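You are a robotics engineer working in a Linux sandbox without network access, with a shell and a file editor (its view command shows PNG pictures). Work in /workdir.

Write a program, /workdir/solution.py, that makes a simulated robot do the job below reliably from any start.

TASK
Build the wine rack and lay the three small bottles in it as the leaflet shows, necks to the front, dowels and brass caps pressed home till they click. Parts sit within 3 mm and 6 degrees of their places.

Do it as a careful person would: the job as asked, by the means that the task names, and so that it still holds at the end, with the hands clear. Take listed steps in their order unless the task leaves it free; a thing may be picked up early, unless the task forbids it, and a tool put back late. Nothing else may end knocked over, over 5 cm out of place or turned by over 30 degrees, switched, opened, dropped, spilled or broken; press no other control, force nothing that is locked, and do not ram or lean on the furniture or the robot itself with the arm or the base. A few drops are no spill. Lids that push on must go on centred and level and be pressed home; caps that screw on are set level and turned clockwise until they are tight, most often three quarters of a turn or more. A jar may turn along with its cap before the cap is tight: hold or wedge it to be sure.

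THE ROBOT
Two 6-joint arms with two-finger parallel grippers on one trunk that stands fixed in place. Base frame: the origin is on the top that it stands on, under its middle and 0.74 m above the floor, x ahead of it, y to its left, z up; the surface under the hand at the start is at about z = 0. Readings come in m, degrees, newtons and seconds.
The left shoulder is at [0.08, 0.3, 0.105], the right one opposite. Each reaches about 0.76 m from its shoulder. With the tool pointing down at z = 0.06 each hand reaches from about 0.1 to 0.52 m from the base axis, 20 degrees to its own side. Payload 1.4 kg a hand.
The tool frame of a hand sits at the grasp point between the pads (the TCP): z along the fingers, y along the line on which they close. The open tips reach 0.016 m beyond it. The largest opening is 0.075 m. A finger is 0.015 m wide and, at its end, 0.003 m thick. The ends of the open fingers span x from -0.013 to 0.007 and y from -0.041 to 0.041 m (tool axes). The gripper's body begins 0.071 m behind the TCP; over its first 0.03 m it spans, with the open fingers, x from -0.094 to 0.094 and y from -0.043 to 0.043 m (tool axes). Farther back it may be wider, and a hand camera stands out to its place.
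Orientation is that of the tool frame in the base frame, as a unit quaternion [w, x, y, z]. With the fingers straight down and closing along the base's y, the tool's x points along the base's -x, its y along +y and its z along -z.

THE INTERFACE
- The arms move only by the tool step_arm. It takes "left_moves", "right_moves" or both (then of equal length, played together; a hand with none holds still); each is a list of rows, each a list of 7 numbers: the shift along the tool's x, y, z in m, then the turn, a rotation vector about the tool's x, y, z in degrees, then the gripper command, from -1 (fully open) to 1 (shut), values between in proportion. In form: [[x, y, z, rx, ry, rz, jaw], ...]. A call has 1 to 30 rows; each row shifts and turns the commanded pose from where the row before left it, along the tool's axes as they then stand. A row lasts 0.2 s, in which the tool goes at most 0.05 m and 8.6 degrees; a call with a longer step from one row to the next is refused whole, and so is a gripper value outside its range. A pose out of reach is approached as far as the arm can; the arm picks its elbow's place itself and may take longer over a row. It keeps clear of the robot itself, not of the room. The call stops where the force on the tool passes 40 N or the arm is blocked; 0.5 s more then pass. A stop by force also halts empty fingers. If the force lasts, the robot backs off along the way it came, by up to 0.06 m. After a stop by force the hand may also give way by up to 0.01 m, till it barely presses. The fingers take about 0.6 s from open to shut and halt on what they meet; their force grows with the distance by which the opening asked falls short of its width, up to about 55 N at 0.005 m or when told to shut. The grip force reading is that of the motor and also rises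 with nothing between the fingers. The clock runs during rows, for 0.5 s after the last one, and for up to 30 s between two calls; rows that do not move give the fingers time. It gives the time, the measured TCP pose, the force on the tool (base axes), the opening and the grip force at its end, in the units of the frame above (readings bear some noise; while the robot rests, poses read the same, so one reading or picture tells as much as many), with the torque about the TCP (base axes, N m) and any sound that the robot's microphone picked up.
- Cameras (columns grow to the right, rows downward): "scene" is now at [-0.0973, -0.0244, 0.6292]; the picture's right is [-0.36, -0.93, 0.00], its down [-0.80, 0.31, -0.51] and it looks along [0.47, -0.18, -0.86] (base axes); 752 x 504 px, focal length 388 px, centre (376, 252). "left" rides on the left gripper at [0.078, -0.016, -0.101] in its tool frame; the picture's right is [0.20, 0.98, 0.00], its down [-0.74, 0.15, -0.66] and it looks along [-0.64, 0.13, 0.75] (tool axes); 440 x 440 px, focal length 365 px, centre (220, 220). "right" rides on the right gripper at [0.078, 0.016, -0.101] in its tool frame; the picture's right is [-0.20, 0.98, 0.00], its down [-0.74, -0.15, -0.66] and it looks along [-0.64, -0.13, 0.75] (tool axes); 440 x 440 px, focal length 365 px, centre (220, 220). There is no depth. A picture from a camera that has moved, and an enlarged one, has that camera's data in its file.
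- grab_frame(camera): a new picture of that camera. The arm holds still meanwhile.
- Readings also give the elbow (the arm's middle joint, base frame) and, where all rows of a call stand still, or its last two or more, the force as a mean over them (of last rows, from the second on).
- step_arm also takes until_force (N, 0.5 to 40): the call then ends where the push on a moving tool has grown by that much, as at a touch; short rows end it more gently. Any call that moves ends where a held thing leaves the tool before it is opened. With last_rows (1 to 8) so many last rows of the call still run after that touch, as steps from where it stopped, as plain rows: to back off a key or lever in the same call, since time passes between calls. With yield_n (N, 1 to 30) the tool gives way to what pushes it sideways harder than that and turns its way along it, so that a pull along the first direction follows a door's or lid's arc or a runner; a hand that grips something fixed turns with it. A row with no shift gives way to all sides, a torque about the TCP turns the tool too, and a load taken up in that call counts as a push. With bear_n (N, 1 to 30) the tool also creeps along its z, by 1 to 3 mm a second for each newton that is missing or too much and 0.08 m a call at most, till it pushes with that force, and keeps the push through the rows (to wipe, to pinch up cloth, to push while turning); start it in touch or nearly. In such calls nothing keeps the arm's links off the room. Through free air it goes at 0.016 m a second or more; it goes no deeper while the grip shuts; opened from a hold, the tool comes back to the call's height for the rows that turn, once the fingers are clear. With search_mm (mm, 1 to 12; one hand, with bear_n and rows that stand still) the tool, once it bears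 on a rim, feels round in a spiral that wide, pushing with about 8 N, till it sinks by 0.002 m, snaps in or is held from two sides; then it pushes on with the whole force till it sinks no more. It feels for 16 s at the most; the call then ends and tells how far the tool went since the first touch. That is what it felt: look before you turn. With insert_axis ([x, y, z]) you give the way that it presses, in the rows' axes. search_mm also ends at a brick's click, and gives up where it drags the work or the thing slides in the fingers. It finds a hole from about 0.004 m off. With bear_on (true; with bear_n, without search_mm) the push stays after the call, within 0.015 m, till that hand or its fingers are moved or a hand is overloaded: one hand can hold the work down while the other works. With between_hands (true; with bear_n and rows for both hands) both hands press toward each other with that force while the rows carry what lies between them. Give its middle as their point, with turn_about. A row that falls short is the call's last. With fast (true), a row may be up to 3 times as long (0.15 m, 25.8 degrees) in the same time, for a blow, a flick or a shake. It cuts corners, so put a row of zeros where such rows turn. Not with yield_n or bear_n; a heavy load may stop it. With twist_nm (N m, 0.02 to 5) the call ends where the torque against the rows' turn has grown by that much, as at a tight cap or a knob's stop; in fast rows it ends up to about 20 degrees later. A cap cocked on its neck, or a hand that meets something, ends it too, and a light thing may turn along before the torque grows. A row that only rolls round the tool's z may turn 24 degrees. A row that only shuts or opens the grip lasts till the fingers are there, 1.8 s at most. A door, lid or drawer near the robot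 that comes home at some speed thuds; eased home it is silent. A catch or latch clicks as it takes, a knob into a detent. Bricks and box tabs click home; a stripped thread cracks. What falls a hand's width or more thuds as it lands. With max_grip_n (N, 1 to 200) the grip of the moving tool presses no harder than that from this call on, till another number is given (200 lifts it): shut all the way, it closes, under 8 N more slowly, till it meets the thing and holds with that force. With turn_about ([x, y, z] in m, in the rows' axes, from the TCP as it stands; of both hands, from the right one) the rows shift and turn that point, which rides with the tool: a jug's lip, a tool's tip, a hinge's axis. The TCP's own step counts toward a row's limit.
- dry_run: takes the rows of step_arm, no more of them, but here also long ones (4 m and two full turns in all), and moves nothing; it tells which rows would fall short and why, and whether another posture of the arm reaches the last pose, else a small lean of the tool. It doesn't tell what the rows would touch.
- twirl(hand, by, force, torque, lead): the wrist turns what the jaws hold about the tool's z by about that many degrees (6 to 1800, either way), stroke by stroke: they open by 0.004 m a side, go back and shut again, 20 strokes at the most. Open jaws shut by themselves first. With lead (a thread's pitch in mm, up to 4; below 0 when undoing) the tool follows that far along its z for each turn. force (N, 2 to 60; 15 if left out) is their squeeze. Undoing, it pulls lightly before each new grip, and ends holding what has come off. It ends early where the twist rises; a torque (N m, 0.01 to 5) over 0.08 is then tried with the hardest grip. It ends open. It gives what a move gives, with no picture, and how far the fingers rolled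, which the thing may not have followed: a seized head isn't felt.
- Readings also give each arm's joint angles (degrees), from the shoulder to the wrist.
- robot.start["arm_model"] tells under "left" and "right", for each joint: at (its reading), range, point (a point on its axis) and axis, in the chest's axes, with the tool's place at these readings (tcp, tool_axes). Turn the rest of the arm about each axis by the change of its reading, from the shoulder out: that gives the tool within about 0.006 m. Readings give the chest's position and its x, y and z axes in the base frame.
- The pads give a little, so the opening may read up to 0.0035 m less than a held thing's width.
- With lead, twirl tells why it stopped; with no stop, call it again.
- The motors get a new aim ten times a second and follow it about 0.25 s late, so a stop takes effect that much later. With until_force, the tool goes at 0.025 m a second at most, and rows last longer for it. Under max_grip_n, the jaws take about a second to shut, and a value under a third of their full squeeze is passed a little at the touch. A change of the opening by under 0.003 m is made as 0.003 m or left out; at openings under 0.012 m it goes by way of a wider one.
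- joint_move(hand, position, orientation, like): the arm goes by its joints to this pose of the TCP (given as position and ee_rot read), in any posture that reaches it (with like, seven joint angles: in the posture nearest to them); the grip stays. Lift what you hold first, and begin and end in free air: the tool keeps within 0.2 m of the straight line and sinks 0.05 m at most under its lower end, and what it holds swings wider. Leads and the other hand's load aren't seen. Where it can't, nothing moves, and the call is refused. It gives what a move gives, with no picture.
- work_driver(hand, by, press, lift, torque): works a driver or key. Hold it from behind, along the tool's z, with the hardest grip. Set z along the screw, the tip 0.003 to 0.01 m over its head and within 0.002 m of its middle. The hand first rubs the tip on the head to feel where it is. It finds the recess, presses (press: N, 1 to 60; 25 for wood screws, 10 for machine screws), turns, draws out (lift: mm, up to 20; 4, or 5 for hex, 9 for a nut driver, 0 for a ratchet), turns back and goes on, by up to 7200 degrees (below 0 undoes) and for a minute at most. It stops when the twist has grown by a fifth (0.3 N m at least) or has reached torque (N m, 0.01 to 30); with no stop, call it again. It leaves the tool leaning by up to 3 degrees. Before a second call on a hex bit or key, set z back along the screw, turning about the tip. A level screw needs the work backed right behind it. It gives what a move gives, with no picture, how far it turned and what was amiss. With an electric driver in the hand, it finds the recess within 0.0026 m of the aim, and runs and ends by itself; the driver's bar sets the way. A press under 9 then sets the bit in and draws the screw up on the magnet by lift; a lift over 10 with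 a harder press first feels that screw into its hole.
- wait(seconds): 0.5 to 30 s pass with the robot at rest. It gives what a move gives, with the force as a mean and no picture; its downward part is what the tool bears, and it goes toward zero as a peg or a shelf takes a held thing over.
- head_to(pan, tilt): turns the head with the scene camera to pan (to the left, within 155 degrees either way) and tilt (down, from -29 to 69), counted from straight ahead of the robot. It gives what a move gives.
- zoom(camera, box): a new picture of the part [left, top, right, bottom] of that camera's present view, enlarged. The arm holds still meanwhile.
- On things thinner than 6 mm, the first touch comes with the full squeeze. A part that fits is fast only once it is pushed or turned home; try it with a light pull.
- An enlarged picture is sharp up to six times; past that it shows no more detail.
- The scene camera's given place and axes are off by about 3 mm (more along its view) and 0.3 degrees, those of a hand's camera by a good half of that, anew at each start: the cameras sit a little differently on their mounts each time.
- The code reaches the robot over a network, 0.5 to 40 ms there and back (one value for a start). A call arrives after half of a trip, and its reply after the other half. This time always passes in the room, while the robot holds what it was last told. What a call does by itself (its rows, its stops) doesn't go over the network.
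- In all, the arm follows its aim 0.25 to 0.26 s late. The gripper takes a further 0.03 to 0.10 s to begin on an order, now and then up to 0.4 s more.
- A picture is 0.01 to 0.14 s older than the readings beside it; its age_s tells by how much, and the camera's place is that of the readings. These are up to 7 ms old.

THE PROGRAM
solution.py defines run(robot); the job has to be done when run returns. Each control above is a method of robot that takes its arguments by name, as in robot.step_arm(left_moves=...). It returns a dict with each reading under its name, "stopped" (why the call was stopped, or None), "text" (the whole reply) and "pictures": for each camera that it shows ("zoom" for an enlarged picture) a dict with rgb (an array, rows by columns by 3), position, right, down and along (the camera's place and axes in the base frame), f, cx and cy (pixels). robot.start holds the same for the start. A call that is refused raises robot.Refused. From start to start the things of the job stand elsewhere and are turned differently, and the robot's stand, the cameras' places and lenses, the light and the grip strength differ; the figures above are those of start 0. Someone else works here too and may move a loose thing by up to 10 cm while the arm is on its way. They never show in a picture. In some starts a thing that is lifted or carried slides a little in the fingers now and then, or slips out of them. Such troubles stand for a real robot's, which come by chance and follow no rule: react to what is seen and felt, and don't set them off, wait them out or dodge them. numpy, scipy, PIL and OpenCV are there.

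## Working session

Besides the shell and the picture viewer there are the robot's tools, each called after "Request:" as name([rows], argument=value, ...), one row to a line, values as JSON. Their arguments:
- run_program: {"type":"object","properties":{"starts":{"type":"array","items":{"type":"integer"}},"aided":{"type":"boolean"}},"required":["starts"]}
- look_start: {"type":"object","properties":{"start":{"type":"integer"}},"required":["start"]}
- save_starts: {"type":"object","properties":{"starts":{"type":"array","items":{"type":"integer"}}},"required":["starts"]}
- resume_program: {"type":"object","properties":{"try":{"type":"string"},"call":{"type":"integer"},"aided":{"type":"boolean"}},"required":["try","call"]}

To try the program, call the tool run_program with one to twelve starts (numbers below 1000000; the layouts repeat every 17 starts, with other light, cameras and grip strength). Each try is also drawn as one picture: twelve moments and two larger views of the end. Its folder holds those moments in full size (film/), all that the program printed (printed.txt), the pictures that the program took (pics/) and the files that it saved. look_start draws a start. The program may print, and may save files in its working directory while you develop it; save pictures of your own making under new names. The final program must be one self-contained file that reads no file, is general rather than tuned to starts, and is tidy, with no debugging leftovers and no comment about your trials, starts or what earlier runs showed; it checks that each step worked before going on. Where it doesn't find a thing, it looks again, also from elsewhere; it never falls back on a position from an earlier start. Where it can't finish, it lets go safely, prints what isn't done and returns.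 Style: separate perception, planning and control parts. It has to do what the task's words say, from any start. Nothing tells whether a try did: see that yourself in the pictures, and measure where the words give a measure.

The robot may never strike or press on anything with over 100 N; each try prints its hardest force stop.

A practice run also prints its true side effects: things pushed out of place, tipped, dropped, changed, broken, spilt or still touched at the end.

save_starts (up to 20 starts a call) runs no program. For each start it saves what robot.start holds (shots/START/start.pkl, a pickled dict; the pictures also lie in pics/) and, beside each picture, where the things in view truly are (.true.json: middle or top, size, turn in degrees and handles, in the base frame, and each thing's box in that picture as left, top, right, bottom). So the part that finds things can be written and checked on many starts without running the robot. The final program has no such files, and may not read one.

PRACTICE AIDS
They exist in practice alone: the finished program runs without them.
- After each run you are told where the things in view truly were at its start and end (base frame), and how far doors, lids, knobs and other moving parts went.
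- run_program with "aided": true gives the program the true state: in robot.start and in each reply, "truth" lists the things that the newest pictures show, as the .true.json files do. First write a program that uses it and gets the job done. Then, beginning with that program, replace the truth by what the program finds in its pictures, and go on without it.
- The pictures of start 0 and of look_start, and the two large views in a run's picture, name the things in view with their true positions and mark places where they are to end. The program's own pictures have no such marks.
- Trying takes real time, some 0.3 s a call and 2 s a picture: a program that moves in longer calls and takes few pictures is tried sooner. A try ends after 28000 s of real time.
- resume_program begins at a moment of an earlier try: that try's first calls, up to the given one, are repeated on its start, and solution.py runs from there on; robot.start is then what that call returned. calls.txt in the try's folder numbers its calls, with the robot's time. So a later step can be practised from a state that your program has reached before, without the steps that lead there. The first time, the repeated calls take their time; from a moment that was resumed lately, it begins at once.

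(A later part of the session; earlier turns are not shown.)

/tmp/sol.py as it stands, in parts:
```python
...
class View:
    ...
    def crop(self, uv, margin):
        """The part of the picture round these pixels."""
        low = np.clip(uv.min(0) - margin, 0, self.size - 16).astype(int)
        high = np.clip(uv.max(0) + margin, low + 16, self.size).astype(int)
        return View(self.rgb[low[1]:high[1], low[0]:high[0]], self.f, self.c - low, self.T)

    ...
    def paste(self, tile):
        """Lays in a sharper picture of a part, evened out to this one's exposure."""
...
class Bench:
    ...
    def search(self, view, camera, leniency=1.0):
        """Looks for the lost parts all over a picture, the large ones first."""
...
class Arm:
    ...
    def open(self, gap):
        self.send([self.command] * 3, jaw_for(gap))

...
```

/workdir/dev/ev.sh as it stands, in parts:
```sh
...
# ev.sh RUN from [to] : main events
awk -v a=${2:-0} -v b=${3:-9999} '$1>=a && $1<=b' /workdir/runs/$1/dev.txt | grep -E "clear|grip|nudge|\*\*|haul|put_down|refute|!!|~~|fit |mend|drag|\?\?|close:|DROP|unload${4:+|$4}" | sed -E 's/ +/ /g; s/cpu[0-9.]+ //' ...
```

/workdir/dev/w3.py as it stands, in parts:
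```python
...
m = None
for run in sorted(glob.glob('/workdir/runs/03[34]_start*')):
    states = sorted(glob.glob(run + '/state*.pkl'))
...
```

View /workdir/pics/m1.png

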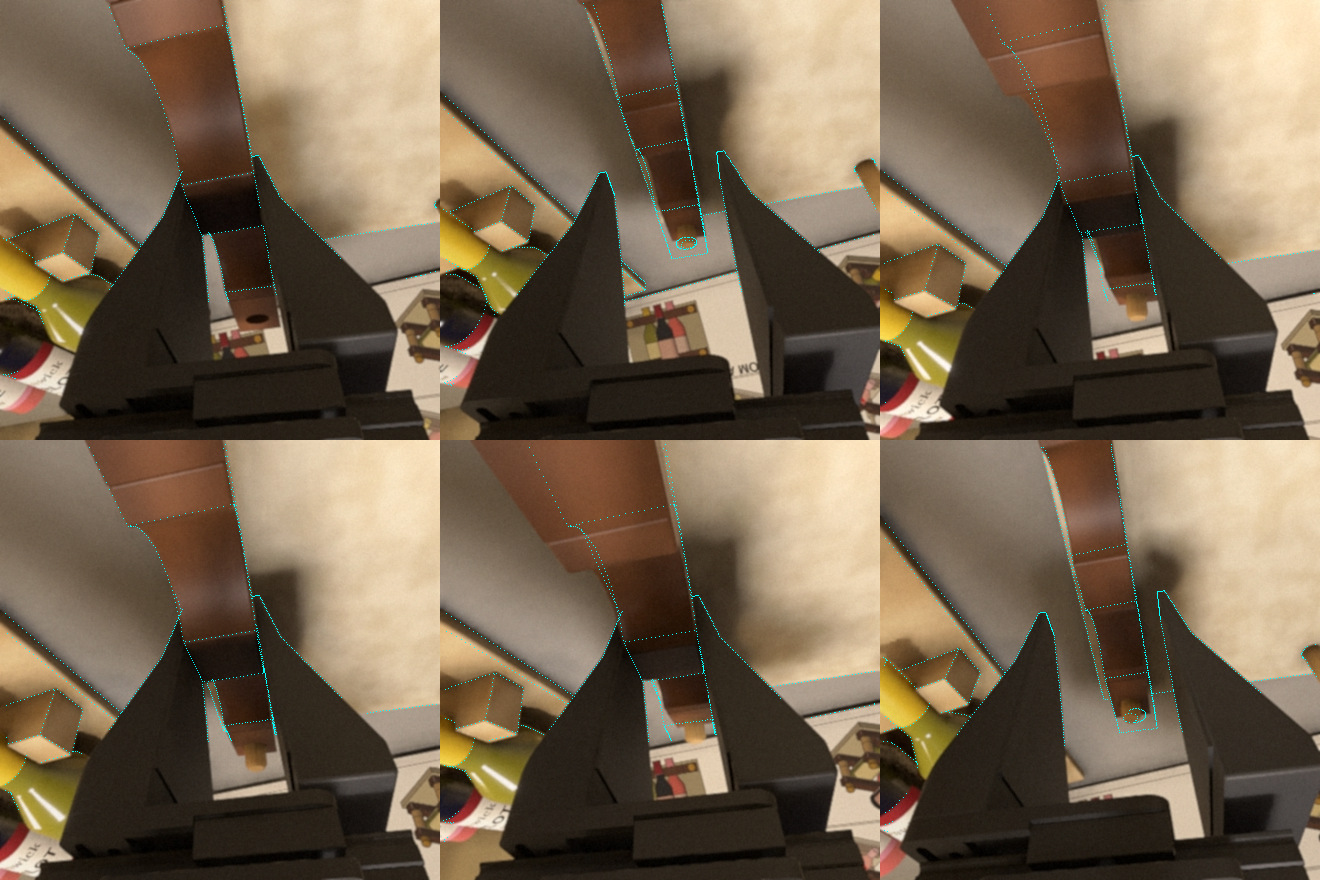

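View /workdir/pics/m2.png

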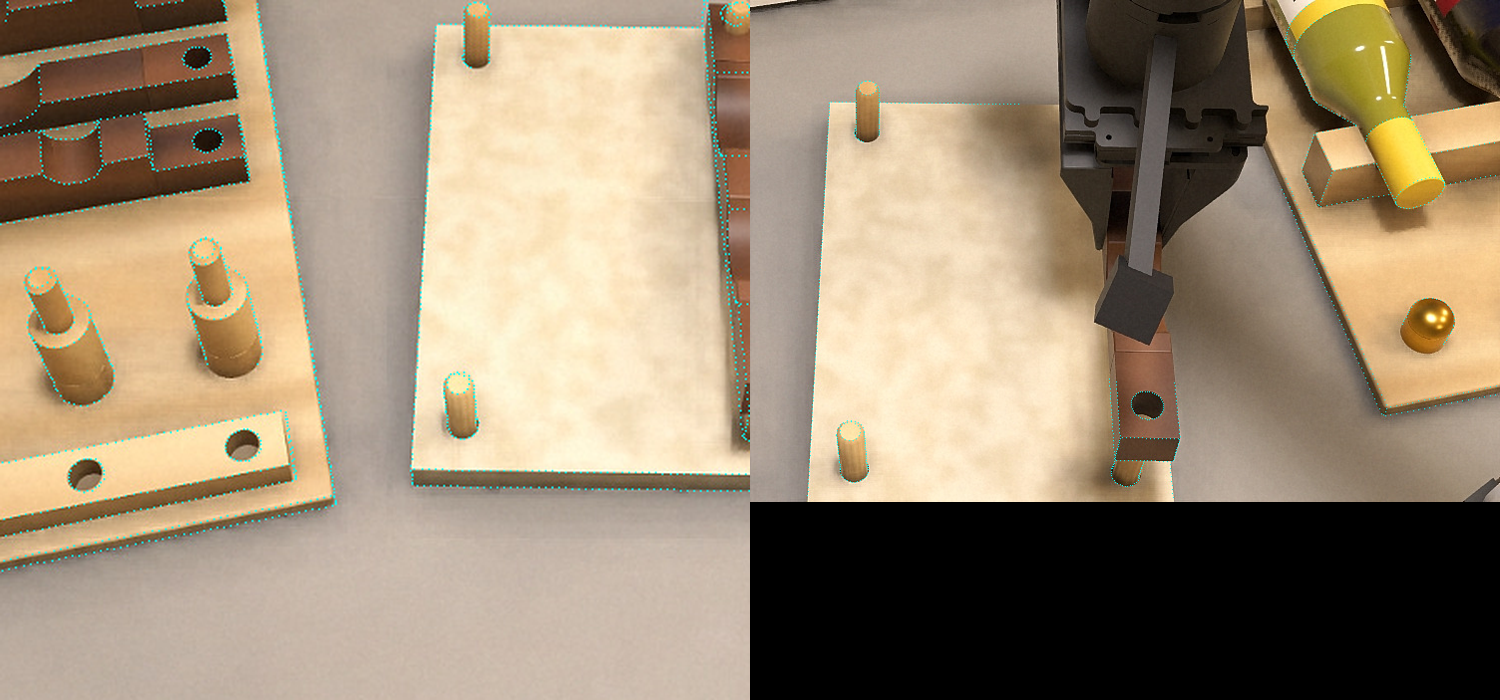

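```bash
cd /workdir; R=runs/035_start567; python -c "
from PIL import Image
a=Image.open('$R/v257.jpg'); b=Image.open('$R/v330.jpg'); c=Image.open('$R/v356.jpg'); d=Image.open('$R/v388.jpg'); e=Image.open('$R/v355.jpg')
W=Image.new('RGB',(1500,1150)); W.paste(a.crop((1150,250,1450,620)).resize((570,700),Image.LANCZOS),(0,0)); W.paste(b.crop((950,230,1500,680)).resize((856,700),Image.LANCZOS),(600,0)); W.paste(c.resize((int(440*c.width/c.height),440)),(0,705)); W.paste(e,(700,705)); W.save('pics/m2.png')"; awk '$1>=350 && $1<=480' runs/035_start567/dev.txt | sed -E 's/ +/ /g; s/cpu[0-9.]+ //' | cut -c1-200 | grep -v inhand | head -70
```

```text
350 453s look right f364 n7 low_back 0.88 d[ 0.3 0.3 -0.7]
350 453s fit right place(low back rail 0 60)
353 456s ~~ refit low_back held 0.86 [-0.3 0. -1.5] [-0.1 0.6 0.2]
353 456s look right f364 n6 bottle_board 0.55|low_back 0.88 d[ 1.3 -0.2 -0.2]
353 456s thread right place(low back rail 0 60) 
355 458s look right f364 n6 bottle_board 0.51|low_back 0.90 d[-0.4 0. -0.7]
356 458s look scene f1543 n8 low_back 0.91
359 461s aim: off 1.1 F [4.5 1.9 1. ] gap 23.4 low_back at [-2.3 62.5 56.6] ax [0.1 0.2] yaw -0.1 
360 463s land: F [-2.2 -0.4 7.2] gap 23.4 low_back at [-3.9 60.7 50.7] ax [-0.2 0.2] yaw -0.0 
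365 468s aim: off 0.8 F [6.7 0.9 1.1] gap 23.4 low_back at [-2.3 62.4 56.8] ax [ 0.3 -0.1] yaw 0.0 
366 470s land: F [-1.8 -1.4 7.2] gap 23.4 low_back at [-1.4 62.1 50.6] ax [-0.4 -0.7] yaw 0.4 
369 472s look right f364 n6 bottle_board 0.55|low_back 0.83
370 472s look scene f1543 n9 low_back 0.90
375 477s aim: off 1.3 F [5.7 3.3 1.3] gap 23.4 low_back at [-3. 63.6 58.7] ax [0.9 0.3] yaw -0.3 
376 479s land: F [-4.1 0.5 6.2] gap 23.4 low_back at [-1.4 64.2 50.2] ax [-0.7 -0.5] yaw -0.2 
383 485s aim: off 1.5 F [ 1.4 -0.4 -2.8] gap 23.4 low_back at [-3.7 61.1 61.6] ax [ 0.8 -0.1] yaw 0.0 
384 487s land: F [ 0.4 -1.4 9.2] gap 23.4 low_back at [-2.6 59.9 50.8] ax [-1.1 -1.2] yaw 0.3 
387 490s ~~ refit low_back held 0.92 [ 0.6 -0.2 -0.3] [-0. -1.8 0.1]
387 490s look right f364 n6 bottle_board 0.54|low_back 0.92 d[-0.5 -0.1 -0.5]
388 490s look scene f1543 n9 low_back 0.90
390 492s aim: off 0.3 F [6.2 3.5 1.6] gap 23.4 low_back at [-1.1 63. 57.4] ax [1.4 0.1] yaw 0.2 
391 494s land: F [-3.4 1.5 7.3] gap 23.4 low_back at [-0.4 63.2 49.7] ax [ 0.3 -0.4] yaw 0.2 
392 495s push: 3 F [-1.2 0. 7.1] gap 23.4 low_back at [-0.4 63.2 49.7] ax [ 0.3 -0.4] yaw 0.2 
393 497s push: 7 F [-2.1 -0.8 8.5] gap 23.4 low_back at [-0.9 63.5 49.2] ax [ 0.4 -0.5] yaw 0.2 
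400 503s aim: off 1.4 F [-2.2 0.7 -4. ] gap 23.4 low_back at [-3.7 62.8 59.2] ax [0.4 0.5] yaw -0.1 
401 505s land: F [ 2.2 1.4 10.2] gap 23.4 low_back at [-4.8 63. 50.8] ax [-0.8 -0.6] yaw -0.1 
404 507s look right f364 n6 bottle_board 0.55|low_back 0.83
405 507s look scene f1543 n8 low_back 0.90
409 511s aim: off 0.4 F [6.8 0.3 0.7] gap 23.4 low_back at [-1.6 61.4 56.5] ax [ 0.9 -0.2] yaw 0.1 
410 513s land: F [-2.3 -2.4 5.8] gap 23.4 low_back at [-0.6 61.8 49.6] ax [-0.2 -0.9] yaw 0.0 
411 515s push: 3 F [-2. -1.3 6.1] gap 23.4 low_back at [-0.5 61.9 49.5] ax [-0.2 -0.9] yaw 0.0 
412 516s push: 7 F [-2.5 -0.8 8.9] gap 23.4 low_back at [-0.8 62.3 48. ] ax [-0.3 -1.2] yaw 0.0 
417 521s aim: off 0.8 F [4.4 4. 0.6] gap 23.4 low_back at [-2.1 63.2 57.3] ax [0.6 0.6] yaw 0.1 
418 523s land: F [-0.6 2.4 7.8] gap 23.4 low_back at [-1.2 62.9 48.7] ax [-0.9 0.1] yaw 0.1 
419 525s push: 3 F [-2. 0.4 7.2] gap 23.4 low_back at [-1.2 62.9 48.6] ax [-0.9 0. ] yaw 0.1 
420 526s push: 7 F [-1.9 -1.1 8.4] gap 23.4 low_back at [-1.4 62.7 48. ] ax [-1. 0.] yaw 0.0 
421 527s ** the low back rail does not go in
421 527s free_hands
423 530s put_down right 
426 535s ~~ refit low_back held 0.88 [-0. 0.9 -0.4] [ 0. -3. 0.1]
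426 535s look right f364 n8 low_back 0.89
429 537s look right f364 n8 low_back 0.90 d[0.3 0.9 0.3]
437 546s look right f364 n7 parts_board 0.53|low_back 0.83 d[-0.7 -3.8 -0. ]
437 546s == advance 4 cpu 72 
437 546s survey
455 558s look scene f1000 n23 dowel1 0.32
456 565s survey: lost [] 
456 565s grip low_back[150 1 10] hold(right lean 20 x 0 z 19 slack 9 cost 1.6 head 89 roll 0)
459 570s look right f364 n9 
462 575s close: F [ 0.8 -3.6 4.3] gap 23.4 tool [149.4 1. 19.3]
464 576s look right f364 n9 parts_board 0.59|low_back 0.73 d[-1.5 0.8 -0.1]
464 576s fit right place(low back rail 0 60)
467 582s ~~ refit low_back held 0.65 [-0.4 0.1 -1.6] [ 0.1 -0.3 0. ]
467 582s look right f364 n9 bottle_board 0.49|low_back 0.66 d[ 0.1 0.1 -0.9]
467 582s thread right place(low back rail 0 60) 
469 583s look right f364 n9 bottle_board 0.51|low_back 0.67
470 583s look scene f1543 n7 low_back 0.92
475 588s aim: off 0.9 F [-0.1 -1.6 1.4] gap 23.4 low_back at [-2.6 62.2 56.5] ax [ 0.3 -0.2] yaw 0.0 
476 590s land: F [-1.7 -2.4 6.6] gap 23.4 low_back at [-1.2 63.3 52.6] ax [-0.5 -1. ] yaw 0.3 
480 594s aim: off 0.9 F [2.7 6.3 3. ] gap 23.4 low_back at [-1.9 62.1 57.8] ax [0.3 0.6] yaw 0.0 
```

View /workdir/pics/m2.png

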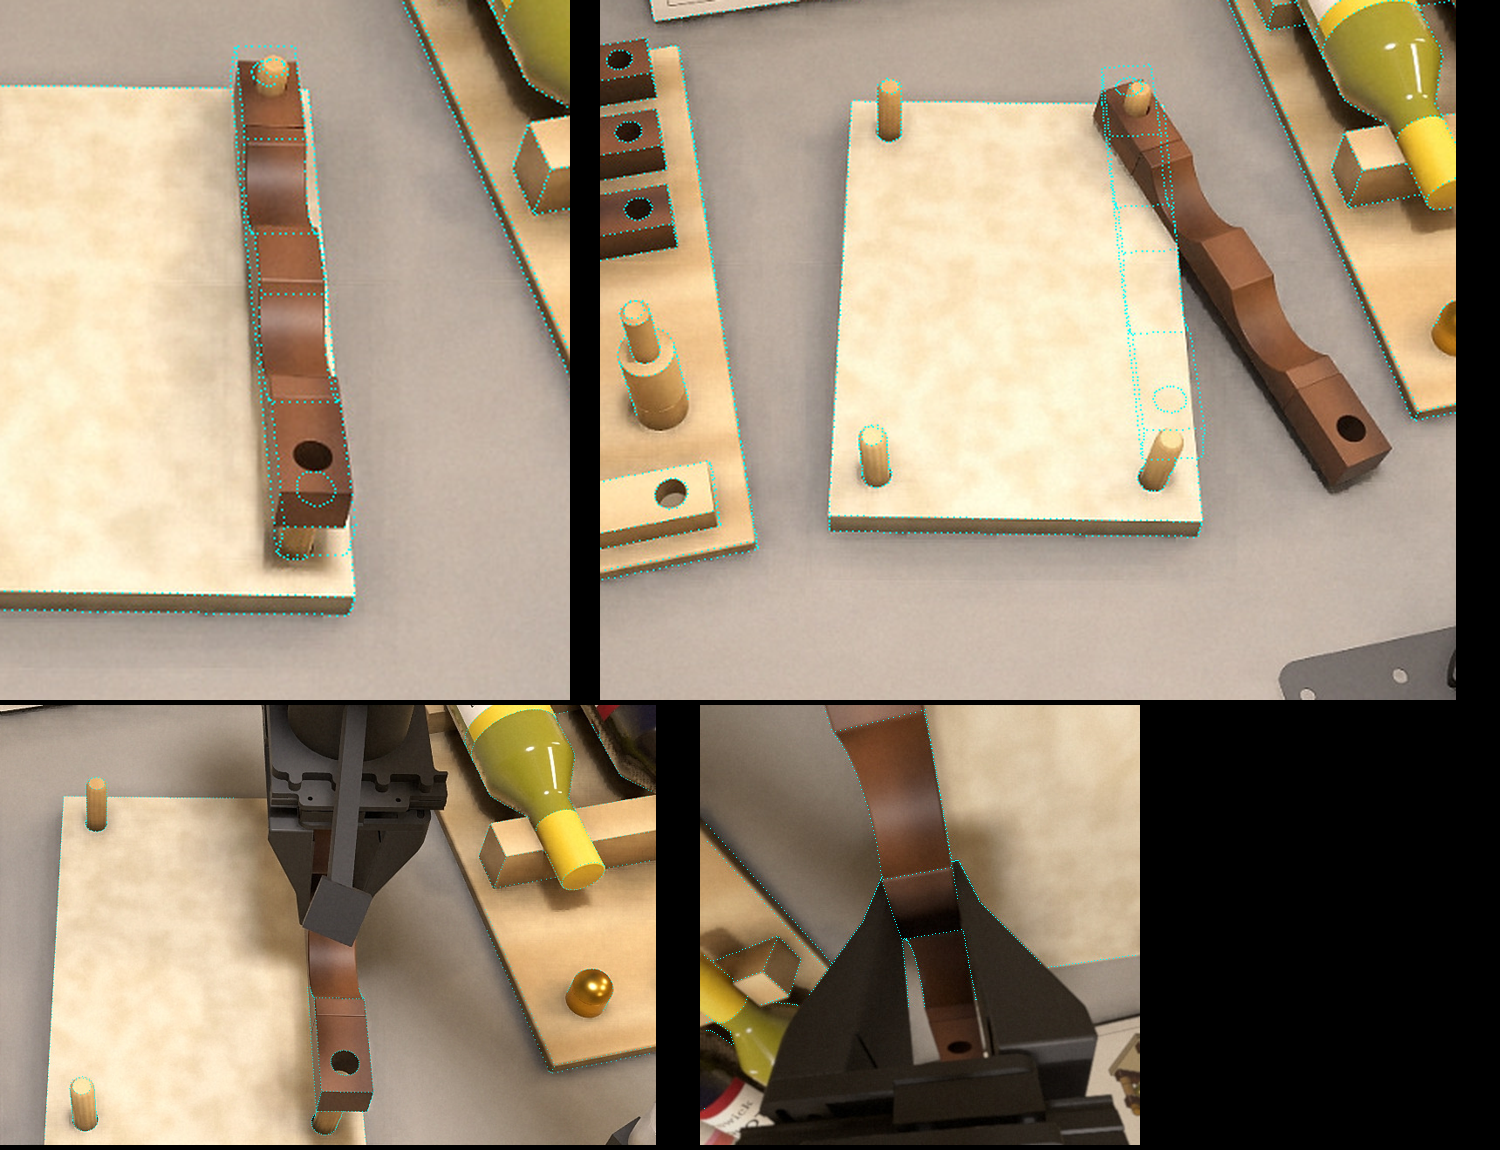

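```bash
cd /workdir/dev; cat > th.py <<'E'
"""threading statistics: th.py GLOB [kind filter]"""
import sys, glob, re, collections
import numpy as np
rows = collections.defaultdict(list)
for f in sorted(glob.glob('/workdir/runs/' + sys.argv[1] + '/dev.txt')):
    cur = None
    for l in open(f):
        t = re.sub(' +', ' ', l)
        if ' thread ' in t:
            kind = re.search(r'place\((.*?) -?\d', t).group(1); cur = dict(run=f.split('/')[-2], n=t.split()[0], ev=[], kind=kind); rows[kind.replace('back ', '').replace('neck ', '')].append(cur)
        elif cur is not None:
            m = re.search(r'(land|push|seat|fit): (\d+ )?(?:F \[(.*?)\])?.*? at \[(.*?)\] ax \[(.*?)\]', t)
            if m:
                cur['ev'].append((m.group(1) + (m.group(2) or '').strip(), float(m.group(4).split()[2]), float(m.group(5).split()[0]), float(m.group(3).split()[2]) if m.group(3) else 0))
                if m.group(1) == 'fit': cur = None
            elif '**' in t: cur['ev'].append(('FAIL', 0, 0, 0)); cur = None
for kind, cs in rows.items():
    pat = collections.Counter(' '.join({'land': 'L', 'push3': 'p3', 'push7': 'p7', 'FAIL': 'X'}.get(e[0], '') for e in c['ev']).split().__repr__() for c in cs)
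    print(kind, len(cs), [(k.replace("'", '').replace(', ', ' '), v) for k, v in pat.most_common(12)])
if len(sys.argv) > 2:
    for c in rows[sys.argv[2]]:
        names = [e[0] for e in c['ev']]
        if names.count('land') > 1 or 'push3' in names or 'push2' in names:
            print(c['run'], c['n'], ' '.join('%s:%.1f/%.1f' % (e[0].replace('land', 'L').replace('push', 'p'), e[1], e[2]) for e in c['ev'] if e[0] != 'seat')[:230])
E
python th.py '03[1-5]_*' 'low rail' | cut -c1-250 | head -70
```

```text
dowel 223 [('[L p3 p7]', 126), ('[L p3]', 58), ('[L L p3 p7]', 11), ('[L]', 9), ('[L p3 p7 L p3]', 4), ('[L p3 p7 L]', 3), ('[L L]', 2), ('[L L p3]', 2), ('[L p3 p7 L p3 p7 L p3 p7 L p3]', 1), ('[L p3 L p3 L p3]', 1), ('[L p3 p7 L L p3 p7]', 1), ('[L
low rail 113 [('[L]', 68), ('[L p3]', 25), ('[L p3 p7]', 5), ('[L p3 p7 L]', 4), ('[L L p3]', 2), ('[L L]', 2), ('[L L p3 p7]', 1), ('[L L L L L L L L p3]', 1), ('[L L L p3]', 1), ('[L L L]', 1), ('[L p3 p7 L p3 p7]', 1), ('[L L L L L p3 p7 L L p3 p7
post 224 [('[L]', 191), ('[L p3]', 20), ('[X]', 7), ('[L p3 p7]', 2), ('[L L L L p3 p7 L p3]', 1), ('[L L]', 1), ('[L p3 p7 L p3 p7 L L L L p3 p7 L p3 p7 L X]', 1), ('[L L L]', 1)]
top rail 113 [('[L]', 68), ('[L L]', 14), ('[L p3]', 9), ('[L L L]', 7), ('[L L L L L L L L X]', 4), ('[L p3 p7]', 2), ('[L L L L]', 2), ('[X]', 2), ('[L L p3 p7 L p3 p7 L p3 p7 L L L p3 p7 L p3 p7 X]', 1), ('[L p3 p7 L p3]', 1), ('[L p3 p7 L L L]', 
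cap 208 [('[L]', 194), ('[L p3]', 12), ('[L L]', 2)]
031_start459 289 L:51.4/0.3 L:47.9/-1.2 p3:45.7/-1.3 p7:44.1/-1.7 p2:19.7/1.0 p5:17.3/0.5 p9:15.3/0.1 fit:16.0/-0.1
031_start460 216 L:48.2/-0.2 p3:42.1/-1.4 fit:15.9/0.2
031_start461 277 L:46.6/0.6 p3:36.3/1.5 p2:16.4/-0.0 fit:15.9/0.1
031_start462 186 L:51.1/-0.3 p3:50.8/-0.4 p7:48.3/-0.9 L:44.2/-1.5 fit:16.4/-0.2
031_start463 211 L:49.4/0.0 p3:45.9/-0.1 fit:16.3/-0.1
031_start464 404 L:44.8/0.4 p2:16.7/-0.0 fit:15.9/0.3
031_start465 198 L:47.6/-1.0 p3:44.4/-1.5 fit:16.0/0.0
031_start465 289 L:45.4/-0.7 p2:16.3/0.1 fit:16.1/-0.1
031_start468 265 L:51.4/0.2 L:51.5/-0.4 L:51.1/0.0 L:48.9/-1.2 L:51.5/-0.4 L:51.0/-0.0 L:51.1/-0.5 L:48.4/0.2 p3:43.3/-0.0 p2:18.4/-0.2 p5:17.5/-0.3 p9:16.2/-0.4 fit:16.1/-0.6
031_start470 239 L:43.7/0.6 p2:16.2/0.1 fit:16.0/0.1
032_start471 235 L:46.8/-1.6 p3:43.8/-1.9 fit:15.6/0.1
032_start473 376 L:50.2/0.1 p3:49.8/0.0 p7:49.7/0.0 L:41.8/0.6 p2:15.8/0.2 fit:15.7/0.1
032_start474 189 L:50.0/0.6 p3:50.0/0.6 p7:49.5/0.5 L:44.8/-0.2 p2:17.2/-0.1 fit:16.6/-0.2
032_start475 251 L:48.1/-0.1 p3:46.6/-0.3 fit:15.8/-0.3
032_start476 258 L:45.8/0.5 p2:14.8/0.5 fit:15.4/-0.1
032_start478 216 L:47.3/-1.0 p3:43.1/-1.6 fit:15.9/-0.1
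033_start505 270 L:45.8/-1.2 p3:43.3/-1.6 fit:16.1/-0.2
033_start506 211 L:47.8/-1.2 p3:45.2/-1.5 p7:38.6/-2.4 fit:15.6/0.2
033_start506 273 L:53.2/-0.2 L:50.5/0.3 L:49.9/0.0 p3:38.1/0.8 fit:15.9/0.0
033_start507 286 L:47.1/-1.1 p3:43.3/-1.5 fit:15.8/0.0
033_start507 379 L:49.6/0.1 p3:49.1/0.2 p7:43.8/0.7 p2:22.4/-0.6 p5:19.9/-0.5 p9:15.2/0.0 fit:15.9/0.2
033_start510 263 L:45.0/0.8 p2:16.5/-0.1 fit:16.5/0.2
033_start511 278 L:47.2/-0.8 p3:43.9/-1.4 fit:16.0/-0.2
033_start512 212 L:50.4/-0.1 p3:46.4/-1.0 p7:39.3/-1.9 fit:15.6/-0.1
033_start513 182 L:51.7/-0.1 L:51.9/-0.0 L:44.8/-1.6 fit:15.8/0.2
033_start523 210 L:47.3/-1.4 p3:43.2/-1.8 fit:15.5/0.1
033_start540 199 L:49.9/-0.3 p3:46.4/-0.9 p7:38.5/-2.1 fit:15.4/0.2
033_start540 259 L:46.6/0.6 p3:37.0/1.6 fit:15.8/0.0
034_start550 229 L:46.0/-1.1 p3:41.9/-1.8 fit:15.6/0.3
034_start550 317 L:51.1/-0.4 L:45.9/-1.1 p3:43.6/-1.4 fit:16.2/-0.3
034_start552 264 L:48.2/-1.0 p3:45.4/-1.3 p7:38.1/-2.3 fit:16.3/-0.1
034_start552 323 L:47.6/0.6 p3:39.3/1.2 p2:16.7/-0.0 fit:16.2/0.1
034_start553 156 L:50.7/-0.4 L:43.4/-1.9 fit:15.8/0.2
034_start556 290 L:46.2/-1.4 p3:42.9/-1.7 fit:15.8/-0.1
034_start556 351 L:45.9/-1.3 p3:43.3/-1.7 fit:15.7/-0.1
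034_start558 298 L:50.6/-0.9 L:45.6/-1.1 fit:15.6/0.1
034_start560 251 L:47.6/-0.2 p3:44.2/-0.5 fit:15.5/0.1
035_start562 288 L:50.6/-0.4 L:45.7/-1.5 p3:42.9/-1.8 fit:16.2/-0.2
035_start563 288 L:45.5/0.8 p2:15.8/0.1 fit:15.8/0.2
035_start564 187 L:49.4/-0.9 p3:44.4/-1.8 fit:16.3/-0.1
035_start565 193 L:46.9/-0.4 p3:41.9/-0.6 p2:17.2/-0.1 fit:17.1/-0.6
035_start566 382 L:47.5/0.5 p3:40.0/1.2 fit:15.6/0.2
035_start567 199 L:49.0/-0.6 p3:48.7/-0.7 p7:45.7/-1.5 L:47.5/-1.0 p3:46.0/-1.3 p7:44.1/-1.7 p2:30.8/1.3 p5:30.0/1.1 p9:28.3/0.7 fit:31.7/0.1
035_start567 353 L:50.7/-0.2 L:50.6/-0.4 L:50.2/-0.7 L:50.8/-1.1 L:49.7/0.3 p3:49.7/0.3 p7:49.2/0.4 L:50.8/-0.8 L:49.6/-0.2 p3:49.5/-0.2 p7:48.0/-0.3 L:48.7/-0.9 p3:48.6/-0.9 p7:48.0/-1.0 FAIL:0.0/0.0
035_start567 467 L:52.6/-0.5 L:51.8/-0.4 L:51.8/-0.6 L:51.6/-0.8 L:51.5/-0.7 L:51.7/-0.8 L:51.5/-0.6 L:51.5/-0.5 FAIL:0.0/0.0
035_start567 570 L:46.6/-1.3 p3:44.0/-1.6 p2:16.8/-0.1 fit:16.7/-0.6
035_start567 625 L:47.1/-0.8 p3:43.6/-1.3 p2:16.5/0.3 fit:16.1/-0.3
035_start569 318 L:42.8/0.8 p2:16.3/-0.0 fit:15.8/0.2
035_start570 177 L:48.9/-1.2 p3:48.7/-1.2 p7:46.7/-1.7 L:44.7/-1.6 p2:18.1/-0.1 p5:18.1/-0.1 p9:18.1/-0.1 fit:18.0/-1.1
035_start573 204 L:45.6/-1.7 p3:43.5/-1.8 fit:15.9/0.0
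035_start574 318 L:48.5/-0.4 p3:43.6/-1.1 fit:16.0/-0.4
035_start574 382 L:47.5/0.7 p3:37.0/1.7 fit:15.9/0.1
```

```bash
cd /workdir/dev; cat > th2.py <<'E'
"""aim error against success"""
import sys, glob, re, collections
import numpy as np
rows = collections.defaultdict(list); fails = []
for f in sorted(glob.glob('/workdir/runs/03[1345]_*/dev.txt')):
    cur = None
    for l in open(f):
        t = re.sub(' +', ' ', l)
        if ' thread ' in t:
            kind = re.search(r'place\((.*?) -?\d', t).group(1).replace('back ', '').replace('neck ', ''); cur = []; n0 = t.split()[0]
        elif cur is not None:
            m = re.search(r'aim: off ([\d.]+)', t)
            if m: cur.append(float(m.group(1)))
            if 'seat:' in t or '**' in t:
                ok = 'seat:' in t
                if not ok: fails.append((f.split('/')[-2], n0, kind, len(cur), t.strip()[:70]))
                if ok: rows[kind] += [(o, i == len(cur) - 1, i) for i, o in enumerate(cur)]
                if len(cur) > 3 and ok: fails.append((f.split('/')[-2], n0, kind, cur))
                cur = None
for kind, r in rows.items():
    r = np.array(r, float)
    print(kind, *['%.1f-%.1f: %d/%d' % (a, b, r[(r[:, 0] >= a) & (r[:, 0] < b), 1].sum(), ((r[:, 0] >= a) & (r[:, 0] < b)).sum()) for a, b in ((0, .35), (.35, .65), (.65, 1), (1, 1.5), (1.5, 9))], sep=' | ')
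print(*fails, sep='\n')
E
python th2.py
```

```text
dowel | 0.0-0.3: 58/72 | 0.3-0.7: 115/136 | 0.7-1.0: 10/11 | 1.0-1.5: 6/8 | 1.5-9.0: 3/6
low rail | 0.0-0.3: 0/0 | 0.3-0.7: 26/28 | 0.7-1.0: 33/37 | 1.0-1.5: 28/37 | 1.5-9.0: 10/14
post | 0.0-0.3: 43/44 | 0.3-0.7: 116/120 | 0.7-1.0: 16/16 | 1.0-1.5: 10/11 | 1.5-9.0: 7/8
top rail | 0.0-0.3: 5/5 | 0.3-0.7: 26/27 | 0.7-1.0: 26/34 | 1.0-1.5: 22/26 | 1.5-9.0: 17/34
cap | 0.0-0.3: 55/56 | 0.3-0.7: 114/114 | 0.7-1.0: 12/13 | 1.0-1.5: 5/5 | 1.5-9.0: 6/6
('031_start460', '425', 'post', [0.5, 0.5, 1.9, 0.3, 0.3])
('031_start468', '265', 'low rail', [0.6, 1.2, 1.3, 1.5, 1.4, 0.8, 0.8, 0.8])
('033_start509', '53', 'dowel', [0.3, 0.6, 0.3, 0.1])
('034_start551', '129', 'dowel', [0.5, 0.2, 0.6, 0.5, 0.5, 1.6])
('034_start561', '175', 'dowel', [0.5, 0.4, 0.5, 1.8])
('034_start561', '538', 'top rail', [0.9, 1.9, 2.9, 0.6])
('035_start566', '104', 'dowel', [0.5, 0.4, 2.5, 0.2, 0.1])
('035_start567', '353', 'low rail', 8, '421 527s ** the low back rail does not go in')
('035_start567', '467', 'low rail', 8, '529 646s ** the low back rail does not go in')
```

```bash
cd /workdir; sed -n 1,252p src/40_belief.py; grep -n "class Place" -A48 src/20_models.py; grep -n "SUPPORTS" src/20_models.py
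```

```text
# ======================================================================================
# Perception: one Kalman filter over the cameras' mounts, the arms' errors and the parts' places
# ======================================================================================

def spread(shifts, turns):
    """A covariance of a twist from deviations in mm and degrees."""
    return np.diag(np.r_[np.broadcast_to(shifts, 3) * MM, np.broadcast_to(turns, 3) * DEG] ** 2)


class Belief:
    """A Gaussian over all unknowns, which their owners hold as blocks."""

    def __init__(self):
        self.mean, self.cov = np.zeros(0), np.zeros((0, 0))

    def add(self, cov, mean=0.0):
        block = slice(len(self.mean), len(self.mean) + len(cov))
        self.mean, self.cov = np.r_[self.mean, np.broadcast_to(mean, len(cov))], np.pad(self.cov, (0, len(cov)))
        self.cov[block, block] = cov
        return block

    def reset(self, block, cov):
        self.mean[block] = self.cov[block] = self.cov[:, block] = 0
        self.cov[block, block] = cov

    def loosen(self, block, cov, keep=1.0):
        """Adds uncertainty to a block, of whose old value only the share keep lasts."""
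        self.mean[block] *= keep
        self.cov[block] *= keep
        self.cov[:, block] *= keep
        self.cov[block, block] += cov

    def observe(self, gradient, error, noise):
        """Takes in one measured number that is off by this error from what the mean gives."""
        reach = self.cov @ gradient
        gain = reach / (gradient @ reach + noise ** 2)
        self.mean, self.cov = self.mean + gain * error, self.cov - np.outer(gain, reach)


class Frame:
    """A pose that hangs on a parent frame (or the room), uncertain by a twist in its own axes."""

    def __init__(self, belief, parent, local, cov):
        self.belief, self.parent, self.local = belief, parent, local
        self.block = None if cov is None else belief.add(cov)

    def linear(self, x):
        """The pose for the unknowns x, and its twist in the room for a change of each of them."""
        T, J = self.parent.linear(x) if self.parent else (np.eye(4), np.zeros((6, len(x))))
        T = T @ self.local
        if self.block:
            T = T @ twist(x[self.block])
            J[:, self.block] += adjoint(T)
        return T, J

    @property
    def pose(self):
        return self.linear(self.belief.mean)[0]

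    @property
    def offset(self):
        """The pose in the parent's frame."""
        return self.local @ twist(self.belief.mean[self.block]) if self.block else self.local

    def attach(self, parent, T, cov, axes=None):
        """Hangs the frame on a parent at the room pose T; cov is for a twist of the axes (default: level at T)."""
        A = adjoint(inv(T) @ (shift(*T[:3, 3]) if axes is None else axes))
        self.parent, self.local = parent, inv(parent.pose) @ T if parent else T
        self.belief.reset(self.block, A @ cov @ A.T)

    def doubt(self, cov, axes=None):
        """Adds the uncertainty of a twist of the frame axes (default: level at its own place)."""
        T = self.pose
        A = adjoint(inv(T) @ (shift(*T[:3, 3]) if axes is None else axes))
        self.belief.loosen(self.block, A @ cov @ A.T)

    def reframe(self, T):
        """Calls another room pose the frame's own, for a thing that looks the same there."""
        change, cov = inv(self.pose) @ T, self.belief.cov
        self.local, self.belief.mean[self.block] = self.offset @ change, 0
        cov[self.block] = adjoint(inv(change)) @ cov[self.block]
        cov[:, self.block] = cov[:, self.block] @ adjoint(inv(change)).T


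class Part(Frame):
    """A frame with a shape; its state is lost, loose, held, fitted or built in."""

    def __init__(self, belief, kind, shape, parent=None, cov=np.zeros((6, 6))):
        super().__init__(belief, parent, np.eye(4), cov)
        self.kind, self.shape, self.state, self.clicked = kind, shape, "lost", False

    @property
    def middle(self):
        return apply(self.pose, self.shape.middle)

    @property
    def upright(self):
        return self.pose[2, 2] > 0.85

    @property
    def toppled(self):
        return self.kind not in BOTTLES and self.pose[2, 2] < 0.995


class Linkage:
    """Where an arm's tool truly is: joint offsets, sag, a shifted base and a rest that varies with the posture."""
    REST = spread(0.5, 0.15)

    def __init__(self, belief, hand):
        self.belief, self.hand, self.angles, self.barred = belief, hand, None, []
        self.offsets = belief.add(np.eye(6) * (1.5 * DEG) ** 2)
        self.sag = belief.add(np.diag(np.array([0, 0.04, 0.06, 0.25, 0.4, 0]) * DEG) ** 2,
                              np.array([0, 0.04, 0.07, 0.45, 1.0, 0]) * DEG)
        self.base, self.rest = belief.add(spread(5, 0.7)), belief.add(self.REST)
        self.fingers = [Part(belief, "finger", FINGERS[side], self, cov=None) for side in (1, -1)]

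    def linear(self, x, angles=None):
        angles = self.angles if angles is None else angles
        torques, B = weight_torques(self.hand, angles), twist(x[self.base])
        T, points, axes = forward(self.hand, angles + x[self.offsets] + x[self.sag] * torques)
        T = B @ T @ twist(x[self.rest])
        J = np.zeros((6, len(x)))
        J[:, self.offsets] = adjoint(B) @ np.c_[np.cross(points, axes), axes].T
        J[:, self.sag] = J[:, self.offsets] * torques
        J[:, self.base], J[:, self.rest] = adjoint(B), adjoint(T)
        return T, J

    @property
    def pose(self):
        return self.at(self.angles)

    def at(self, angles):
        return self.linear(self.belief.mean, angles)[0]

    def solve(self, T, rounds=2):
        """The angles at which the tool truly is at T, or None."""
        x = self.belief.mean
        bent = inverse(self.hand, inv(twist(x[self.base])) @ T @ inv(twist(x[self.rest])))
        if bent is None:
            return None
        angles = bent - x[self.offsets]
        for _ in range(rounds):
            angles = bent - x[self.offsets] - x[self.sag] * weight_torques(self.hand, angles)
        return angles

    def update(self, angles, gap):
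        if self.angles is not None:
            keep = np.exp(-norm(angles - self.angles) / (40 * DEG))
            self.belief.loosen(self.rest, (1 - keep ** 2) * self.REST, keep)
        self.angles = angles
        for finger, side in zip(self.fingers, (1, -1)):
            finger.local = shift(y=side * gap / 2)

    def body(self, angles):
        """The arm as shapes with their poses."""
        T, points = self.at(angles), forward(self.hand, angles)[1]
        pieces = [(finger.shape, T @ finger.local) for finger in self.fingers] + [(PALM, T), (HAND_CAMERA, T)]
        joints = [points[0] * (1, 1, 0), *points[1:4], points[5]]
        for a, b in zip(joints, joints[1:]):
            axis = unit(b - a)
            along = pose(rot(unit(np.cross(EZ, axis)), np.arccos(axis[2])), a)
            pieces.append((Shape(cylinders=[(0.036, -0.035, norm(b - a) + 0.035)]), along))
        return pieces


class Match:
    """The outcome of laying parts on a picture: a new mean and covariance, and how well their edges were met."""

    def __init__(self, mean, cov, support, seen):
        self.mean, self.cov, self.support, self.seen = mean, cov, support, seen


STRETCH = 0.7 * MM * 24 * MM


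def align(belief, view, camera, parts, covers, slide=()):
    """An iterated Kalman step that lays the parts' edges on the picture's; covers are (shape, room pose, margin).

    Light makes things look a little larger or smaller than they are, so each part may swell and stretch as a whole.
    """
    def relate(x):
        C, Jc = camera.linear(x)
        back = inv(C)
        frames = [part.linear(x) for part in parts]
        return back, [back @ T for T, _ in frames], np.concatenate([adjoint(back) @ (J - Jc) for _, J in frames])

    def outlines(back, poses):
        fixed = [(shape, back @ T, grow) for shape, T, grow in covers]
        moving = [(part.shape, M, 1.2 * MM if part.kind == "finger" else 0.0) for part, M in zip(parts, poses)]
        return [visible_edges(view, part.shape, M, fixed + moving[:i] + moving[i + 1:])
                for i, (part, M) in enumerate(zip(parts, poses))]

    x, count = belief.mean.copy(), len(parts)
    back, poses, J = relate(x)
    edges = outlines(back, poses)
    blocks = [slice(6 * i, 6 * i + 6) for i in range(count)]
    S, spans = J @ belief.cov @ J.T, np.full(count, 2.5)
    for i, (M, (X, D, _)) in enumerate(zip(poses, edges)):
        if len(X):
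            G = edge_gradients(view, apply(M, X), project_edges(view, M, X, D)[1])
            spans[i] += 2.5 * np.sqrt(np.percentile(((G @ S[blocks[i], blocks[i]]) * G).sum(1), 80))
    final = False
    for turn_number in range(12):
        flat = [project_edges(view, M, X, D) for M, (X, D, _) in zip(poses, edges)]
        wide = [i for i in range(count)
                if turn_number == 0 and parts[i] in slide and spans[i] > 12 and len(edges[i][0])]
        if wide:
            uv, normal, W = (np.concatenate([(*flat[i], edges[i][2])[k] for i in wide]) for k in range(3))
            slid = ((best_slide(view, uv, normal, W, min(spans[wide].max(), 110)) - uv) * normal).sum(1)
            slid = dict(zip(wide, np.split(slid, np.cumsum([len(edges[i][0]) for i in wide])[:-1])))
        spans = np.minimum(spans, 36)
        rows = {}
        for i, (M, (X, _, W), (uv, normal)) in enumerate(zip(poses, edges, flat)):
            if len(X) and (i in wide or not wide):
                P = apply(M, X)
                offset, clear = (slid[i], np.ones(len(X))) if i in wide else match_edges(view, uv, normal, spans[i])
                noise = np.hypot(0.5, 0.12 * MM * view.f / np.median(P[:, 2]))
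                G = edge_gradients(view, P, normal)
                shape = parts[i].shape
                growth = np.array([0.7 * noise * np.median(P[:, 2]) / view.f * shape.outward(X),
                                   STRETCH / shape.reach ** 2 * (X - shape.middle)])
                rows[i] = G, offset, W * clear, noise, (G[:, :3] * (growth @ M[:3, :3].T)).sum(-1)
        S, moved, step = J @ belief.cov @ J.T, J @ (x - belief.mean), np.zeros(6 * count)
        for tight in (0.6, 0.4, 0.25, 0.25):
            A, b = np.zeros((6 * count, 6 * count)), np.zeros(6 * count)
            for i, (G, offset, W, noise, swell) in rows.items():
                width = max(tight * spans[i], 1.5 * noise)
                w = W / (1 + len(W) / 40) / max(noise, 0.1 * spans[i]) ** 2
                if i not in wide:
                    w = w / (1 + ((offset - G @ step[blocks[i]]) / width) ** 2) ** 2
                weighted = G.T * w - (G.T * w) @ swell.T @ np.linalg.solve(np.eye(2) + (swell * w) @ swell.T, swell * w)
                A[blocks[i], blocks[i]], b[blocks[i]] = weighted @ G, weighted @ offset
            gain = np.linalg.inv(np.eye(6 * count) + A @ S)
            pull = gain @ (b + A @ moved)
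            step = S @ pull - moved
        reach = belief.cov @ J.T
        x = belief.mean + reach @ pull
        if final:
            break
        final = spans.max() <= 4
        back, poses, J = relate(x)
        if wide or final or turn_number == 2:
            edges = outlines(back, poses)
        spans = np.maximum(np.minimum(spans * 0.65, 20 if wide else 36), 2.5)
    support, seen = dict.fromkeys(parts, 0.0), dict.fromkeys(parts, 0.0)
    for i, (G, offset, W, noise, swell) in rows.items():
        seen[parts[i]] = edges[i][2].sum()
        support[parts[i]] = W @ np.exp(-0.5 * ((offset - G @ step[blocks[i]]) / (2.5 * noise)) ** 2) / seen[parts[i]]
    cov = belief.cov - reach @ gain @ A @ reach.T
    return Match(x, (cov + cov.T) / 2, support, seen)


65:class Place:
66-    """A part's place in the plinth's frame (y points to the back), and the places of the pegs that it goes over."""
67-
68-    def __init__(self, kind, x, y, z, pegs=()):
69-        self.kind, self.pegs, self.part, self.mends = kind, pegs, None, 0
70-        self.local = shift(x * MM, y * MM, z * MM) @ turn(EX, np.pi / 2 * (kind in BOTTLES))
71-        self.clicks = kind in ("dowel", "cap")
72-        self.mouths = np.array([(-95, 0, 0), (95, 0, 0)] if kind in RAILS else [(0, 0, 0)]) * MM
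73-        self.ends = self.mouths if kind in RAILS else np.outer((0, SHAPES[kind].length), EZ)
74-
75-    def error(self, T):
76-        """How far the ends of a part at T in the plinth's frame are aside of their places, and how far above them."""
77-        orders = (1, -1) if self.kind in ["dowel", *RAILS] else (1,)
78-        off = min((apply(T, self.ends[::order]) - apply(self.local, self.ends) for order in orders),
79-                  key=lambda off: norm(off).sum())
80-        return norm(off[:, :2]).max(), off[:, 2].max()
81-
82-
83-def leaflet():
84-    """The steps of the leaflet, each a list of places."""
85-    dowels = [Place("dowel", x, y, 4) for x, y in CORNERS]
86-    posts = [Place("post", x, y, 36, [dowel]) for (x, y), dowel in zip(CORNERS, dowels)]
87-    return [dowels,
88-            [Place("low back rail", 0, 60, 16, dowels[:2]), Place("low neck rail", 0, -60, 16, dowels[2:])],
89-            [Place("rose", -37, 95, 50), Place("chardonnay", 37, 95, 50)],
90-            posts,
91-            [Place("top back rail", 0, 60, 86, posts[:2]), Place("top neck rail", 0, -60, 86, posts[2:])],
92-            [Place("cap", x, y, 106, [post]) for (x, y), post in zip(CORNERS, posts)],
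93-            [Place("merlot", 0, 95, 120)]]
94-
95-
96-# The boards' seats for parts
97-SLOTS = {"dowel": ("parts board", [shift(-123 * MM, y * MM, 11 * MM) for y in (-93, -31, 31, 93)]),
98-         **{kind: ("bottle board", [shift(135 * MM, y * MM, 43 * MM) @ turn(EY, -np.pi / 2) for y in (-80, 0, 80)])
99-            for kind in BOTTLES}}
100-
101-# Colours against the table's (log brightness, red over green, green over blue), their spreads, and where they show (mm)
102-WOOD = (-0.15, 0.16, 0.33), (0.6, 0.11, 0.18)
103-CAPSULE = [(0, 0, z) for z in (162, 171, 180)]
104-LOOKS = {
105-    "leaflet": ((0.3, 0.01, 0.06), (0.3, 0.08, 0.13), [(0, y, z) for y in (-185, -40, 40, 185) for z in (20, 50)]),
106-    "parts board": (*WOOD, [(x, y, 9) for x in (-140, -95, -50) for y in (-115, -60, 0, 60, 115)]),
107-    "bottle board": (*WOOD, [(x, y, 9) for x in (-140, -95, -50) for y in (-115, -60, 0, 60, 115)]),
108-    "plinth": ((0.33, 0.01, 0.06), (0.22, 0.08, 0.13), [(x, y, 16) for x in (-105, 0, 105) for y in (-45, 0, 45)]),
109-    **{kind: ((-0.9, 0.3, 0.2), (0.65, 0.15, 0.22), [(x, 0, 9) for x in (-102, -65, 0, 65, 102)]) for kind in RAILS},
110-    "rose": ((0, 0.37, -0.13), (0.5, 0.15, 0.15), CAPSULE),
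111-    "chardonnay": ((-0.14, 0.12, 1.0), (0.5, 0.12, 0.35), CAPSULE),
112-    "merlot": ((-0.85, 1.05, -0.13), (0.7, 0.35, 0.25), CAPSULE),
113-    "cap": ((-0.7, 0.25, 1.0), (0.9, 0.22, 0.45), [(0, 0, z) for z in (2, 7, 12)]),
61:SUPPORTS = BOARDS + ["plinth"] + RAILS
```

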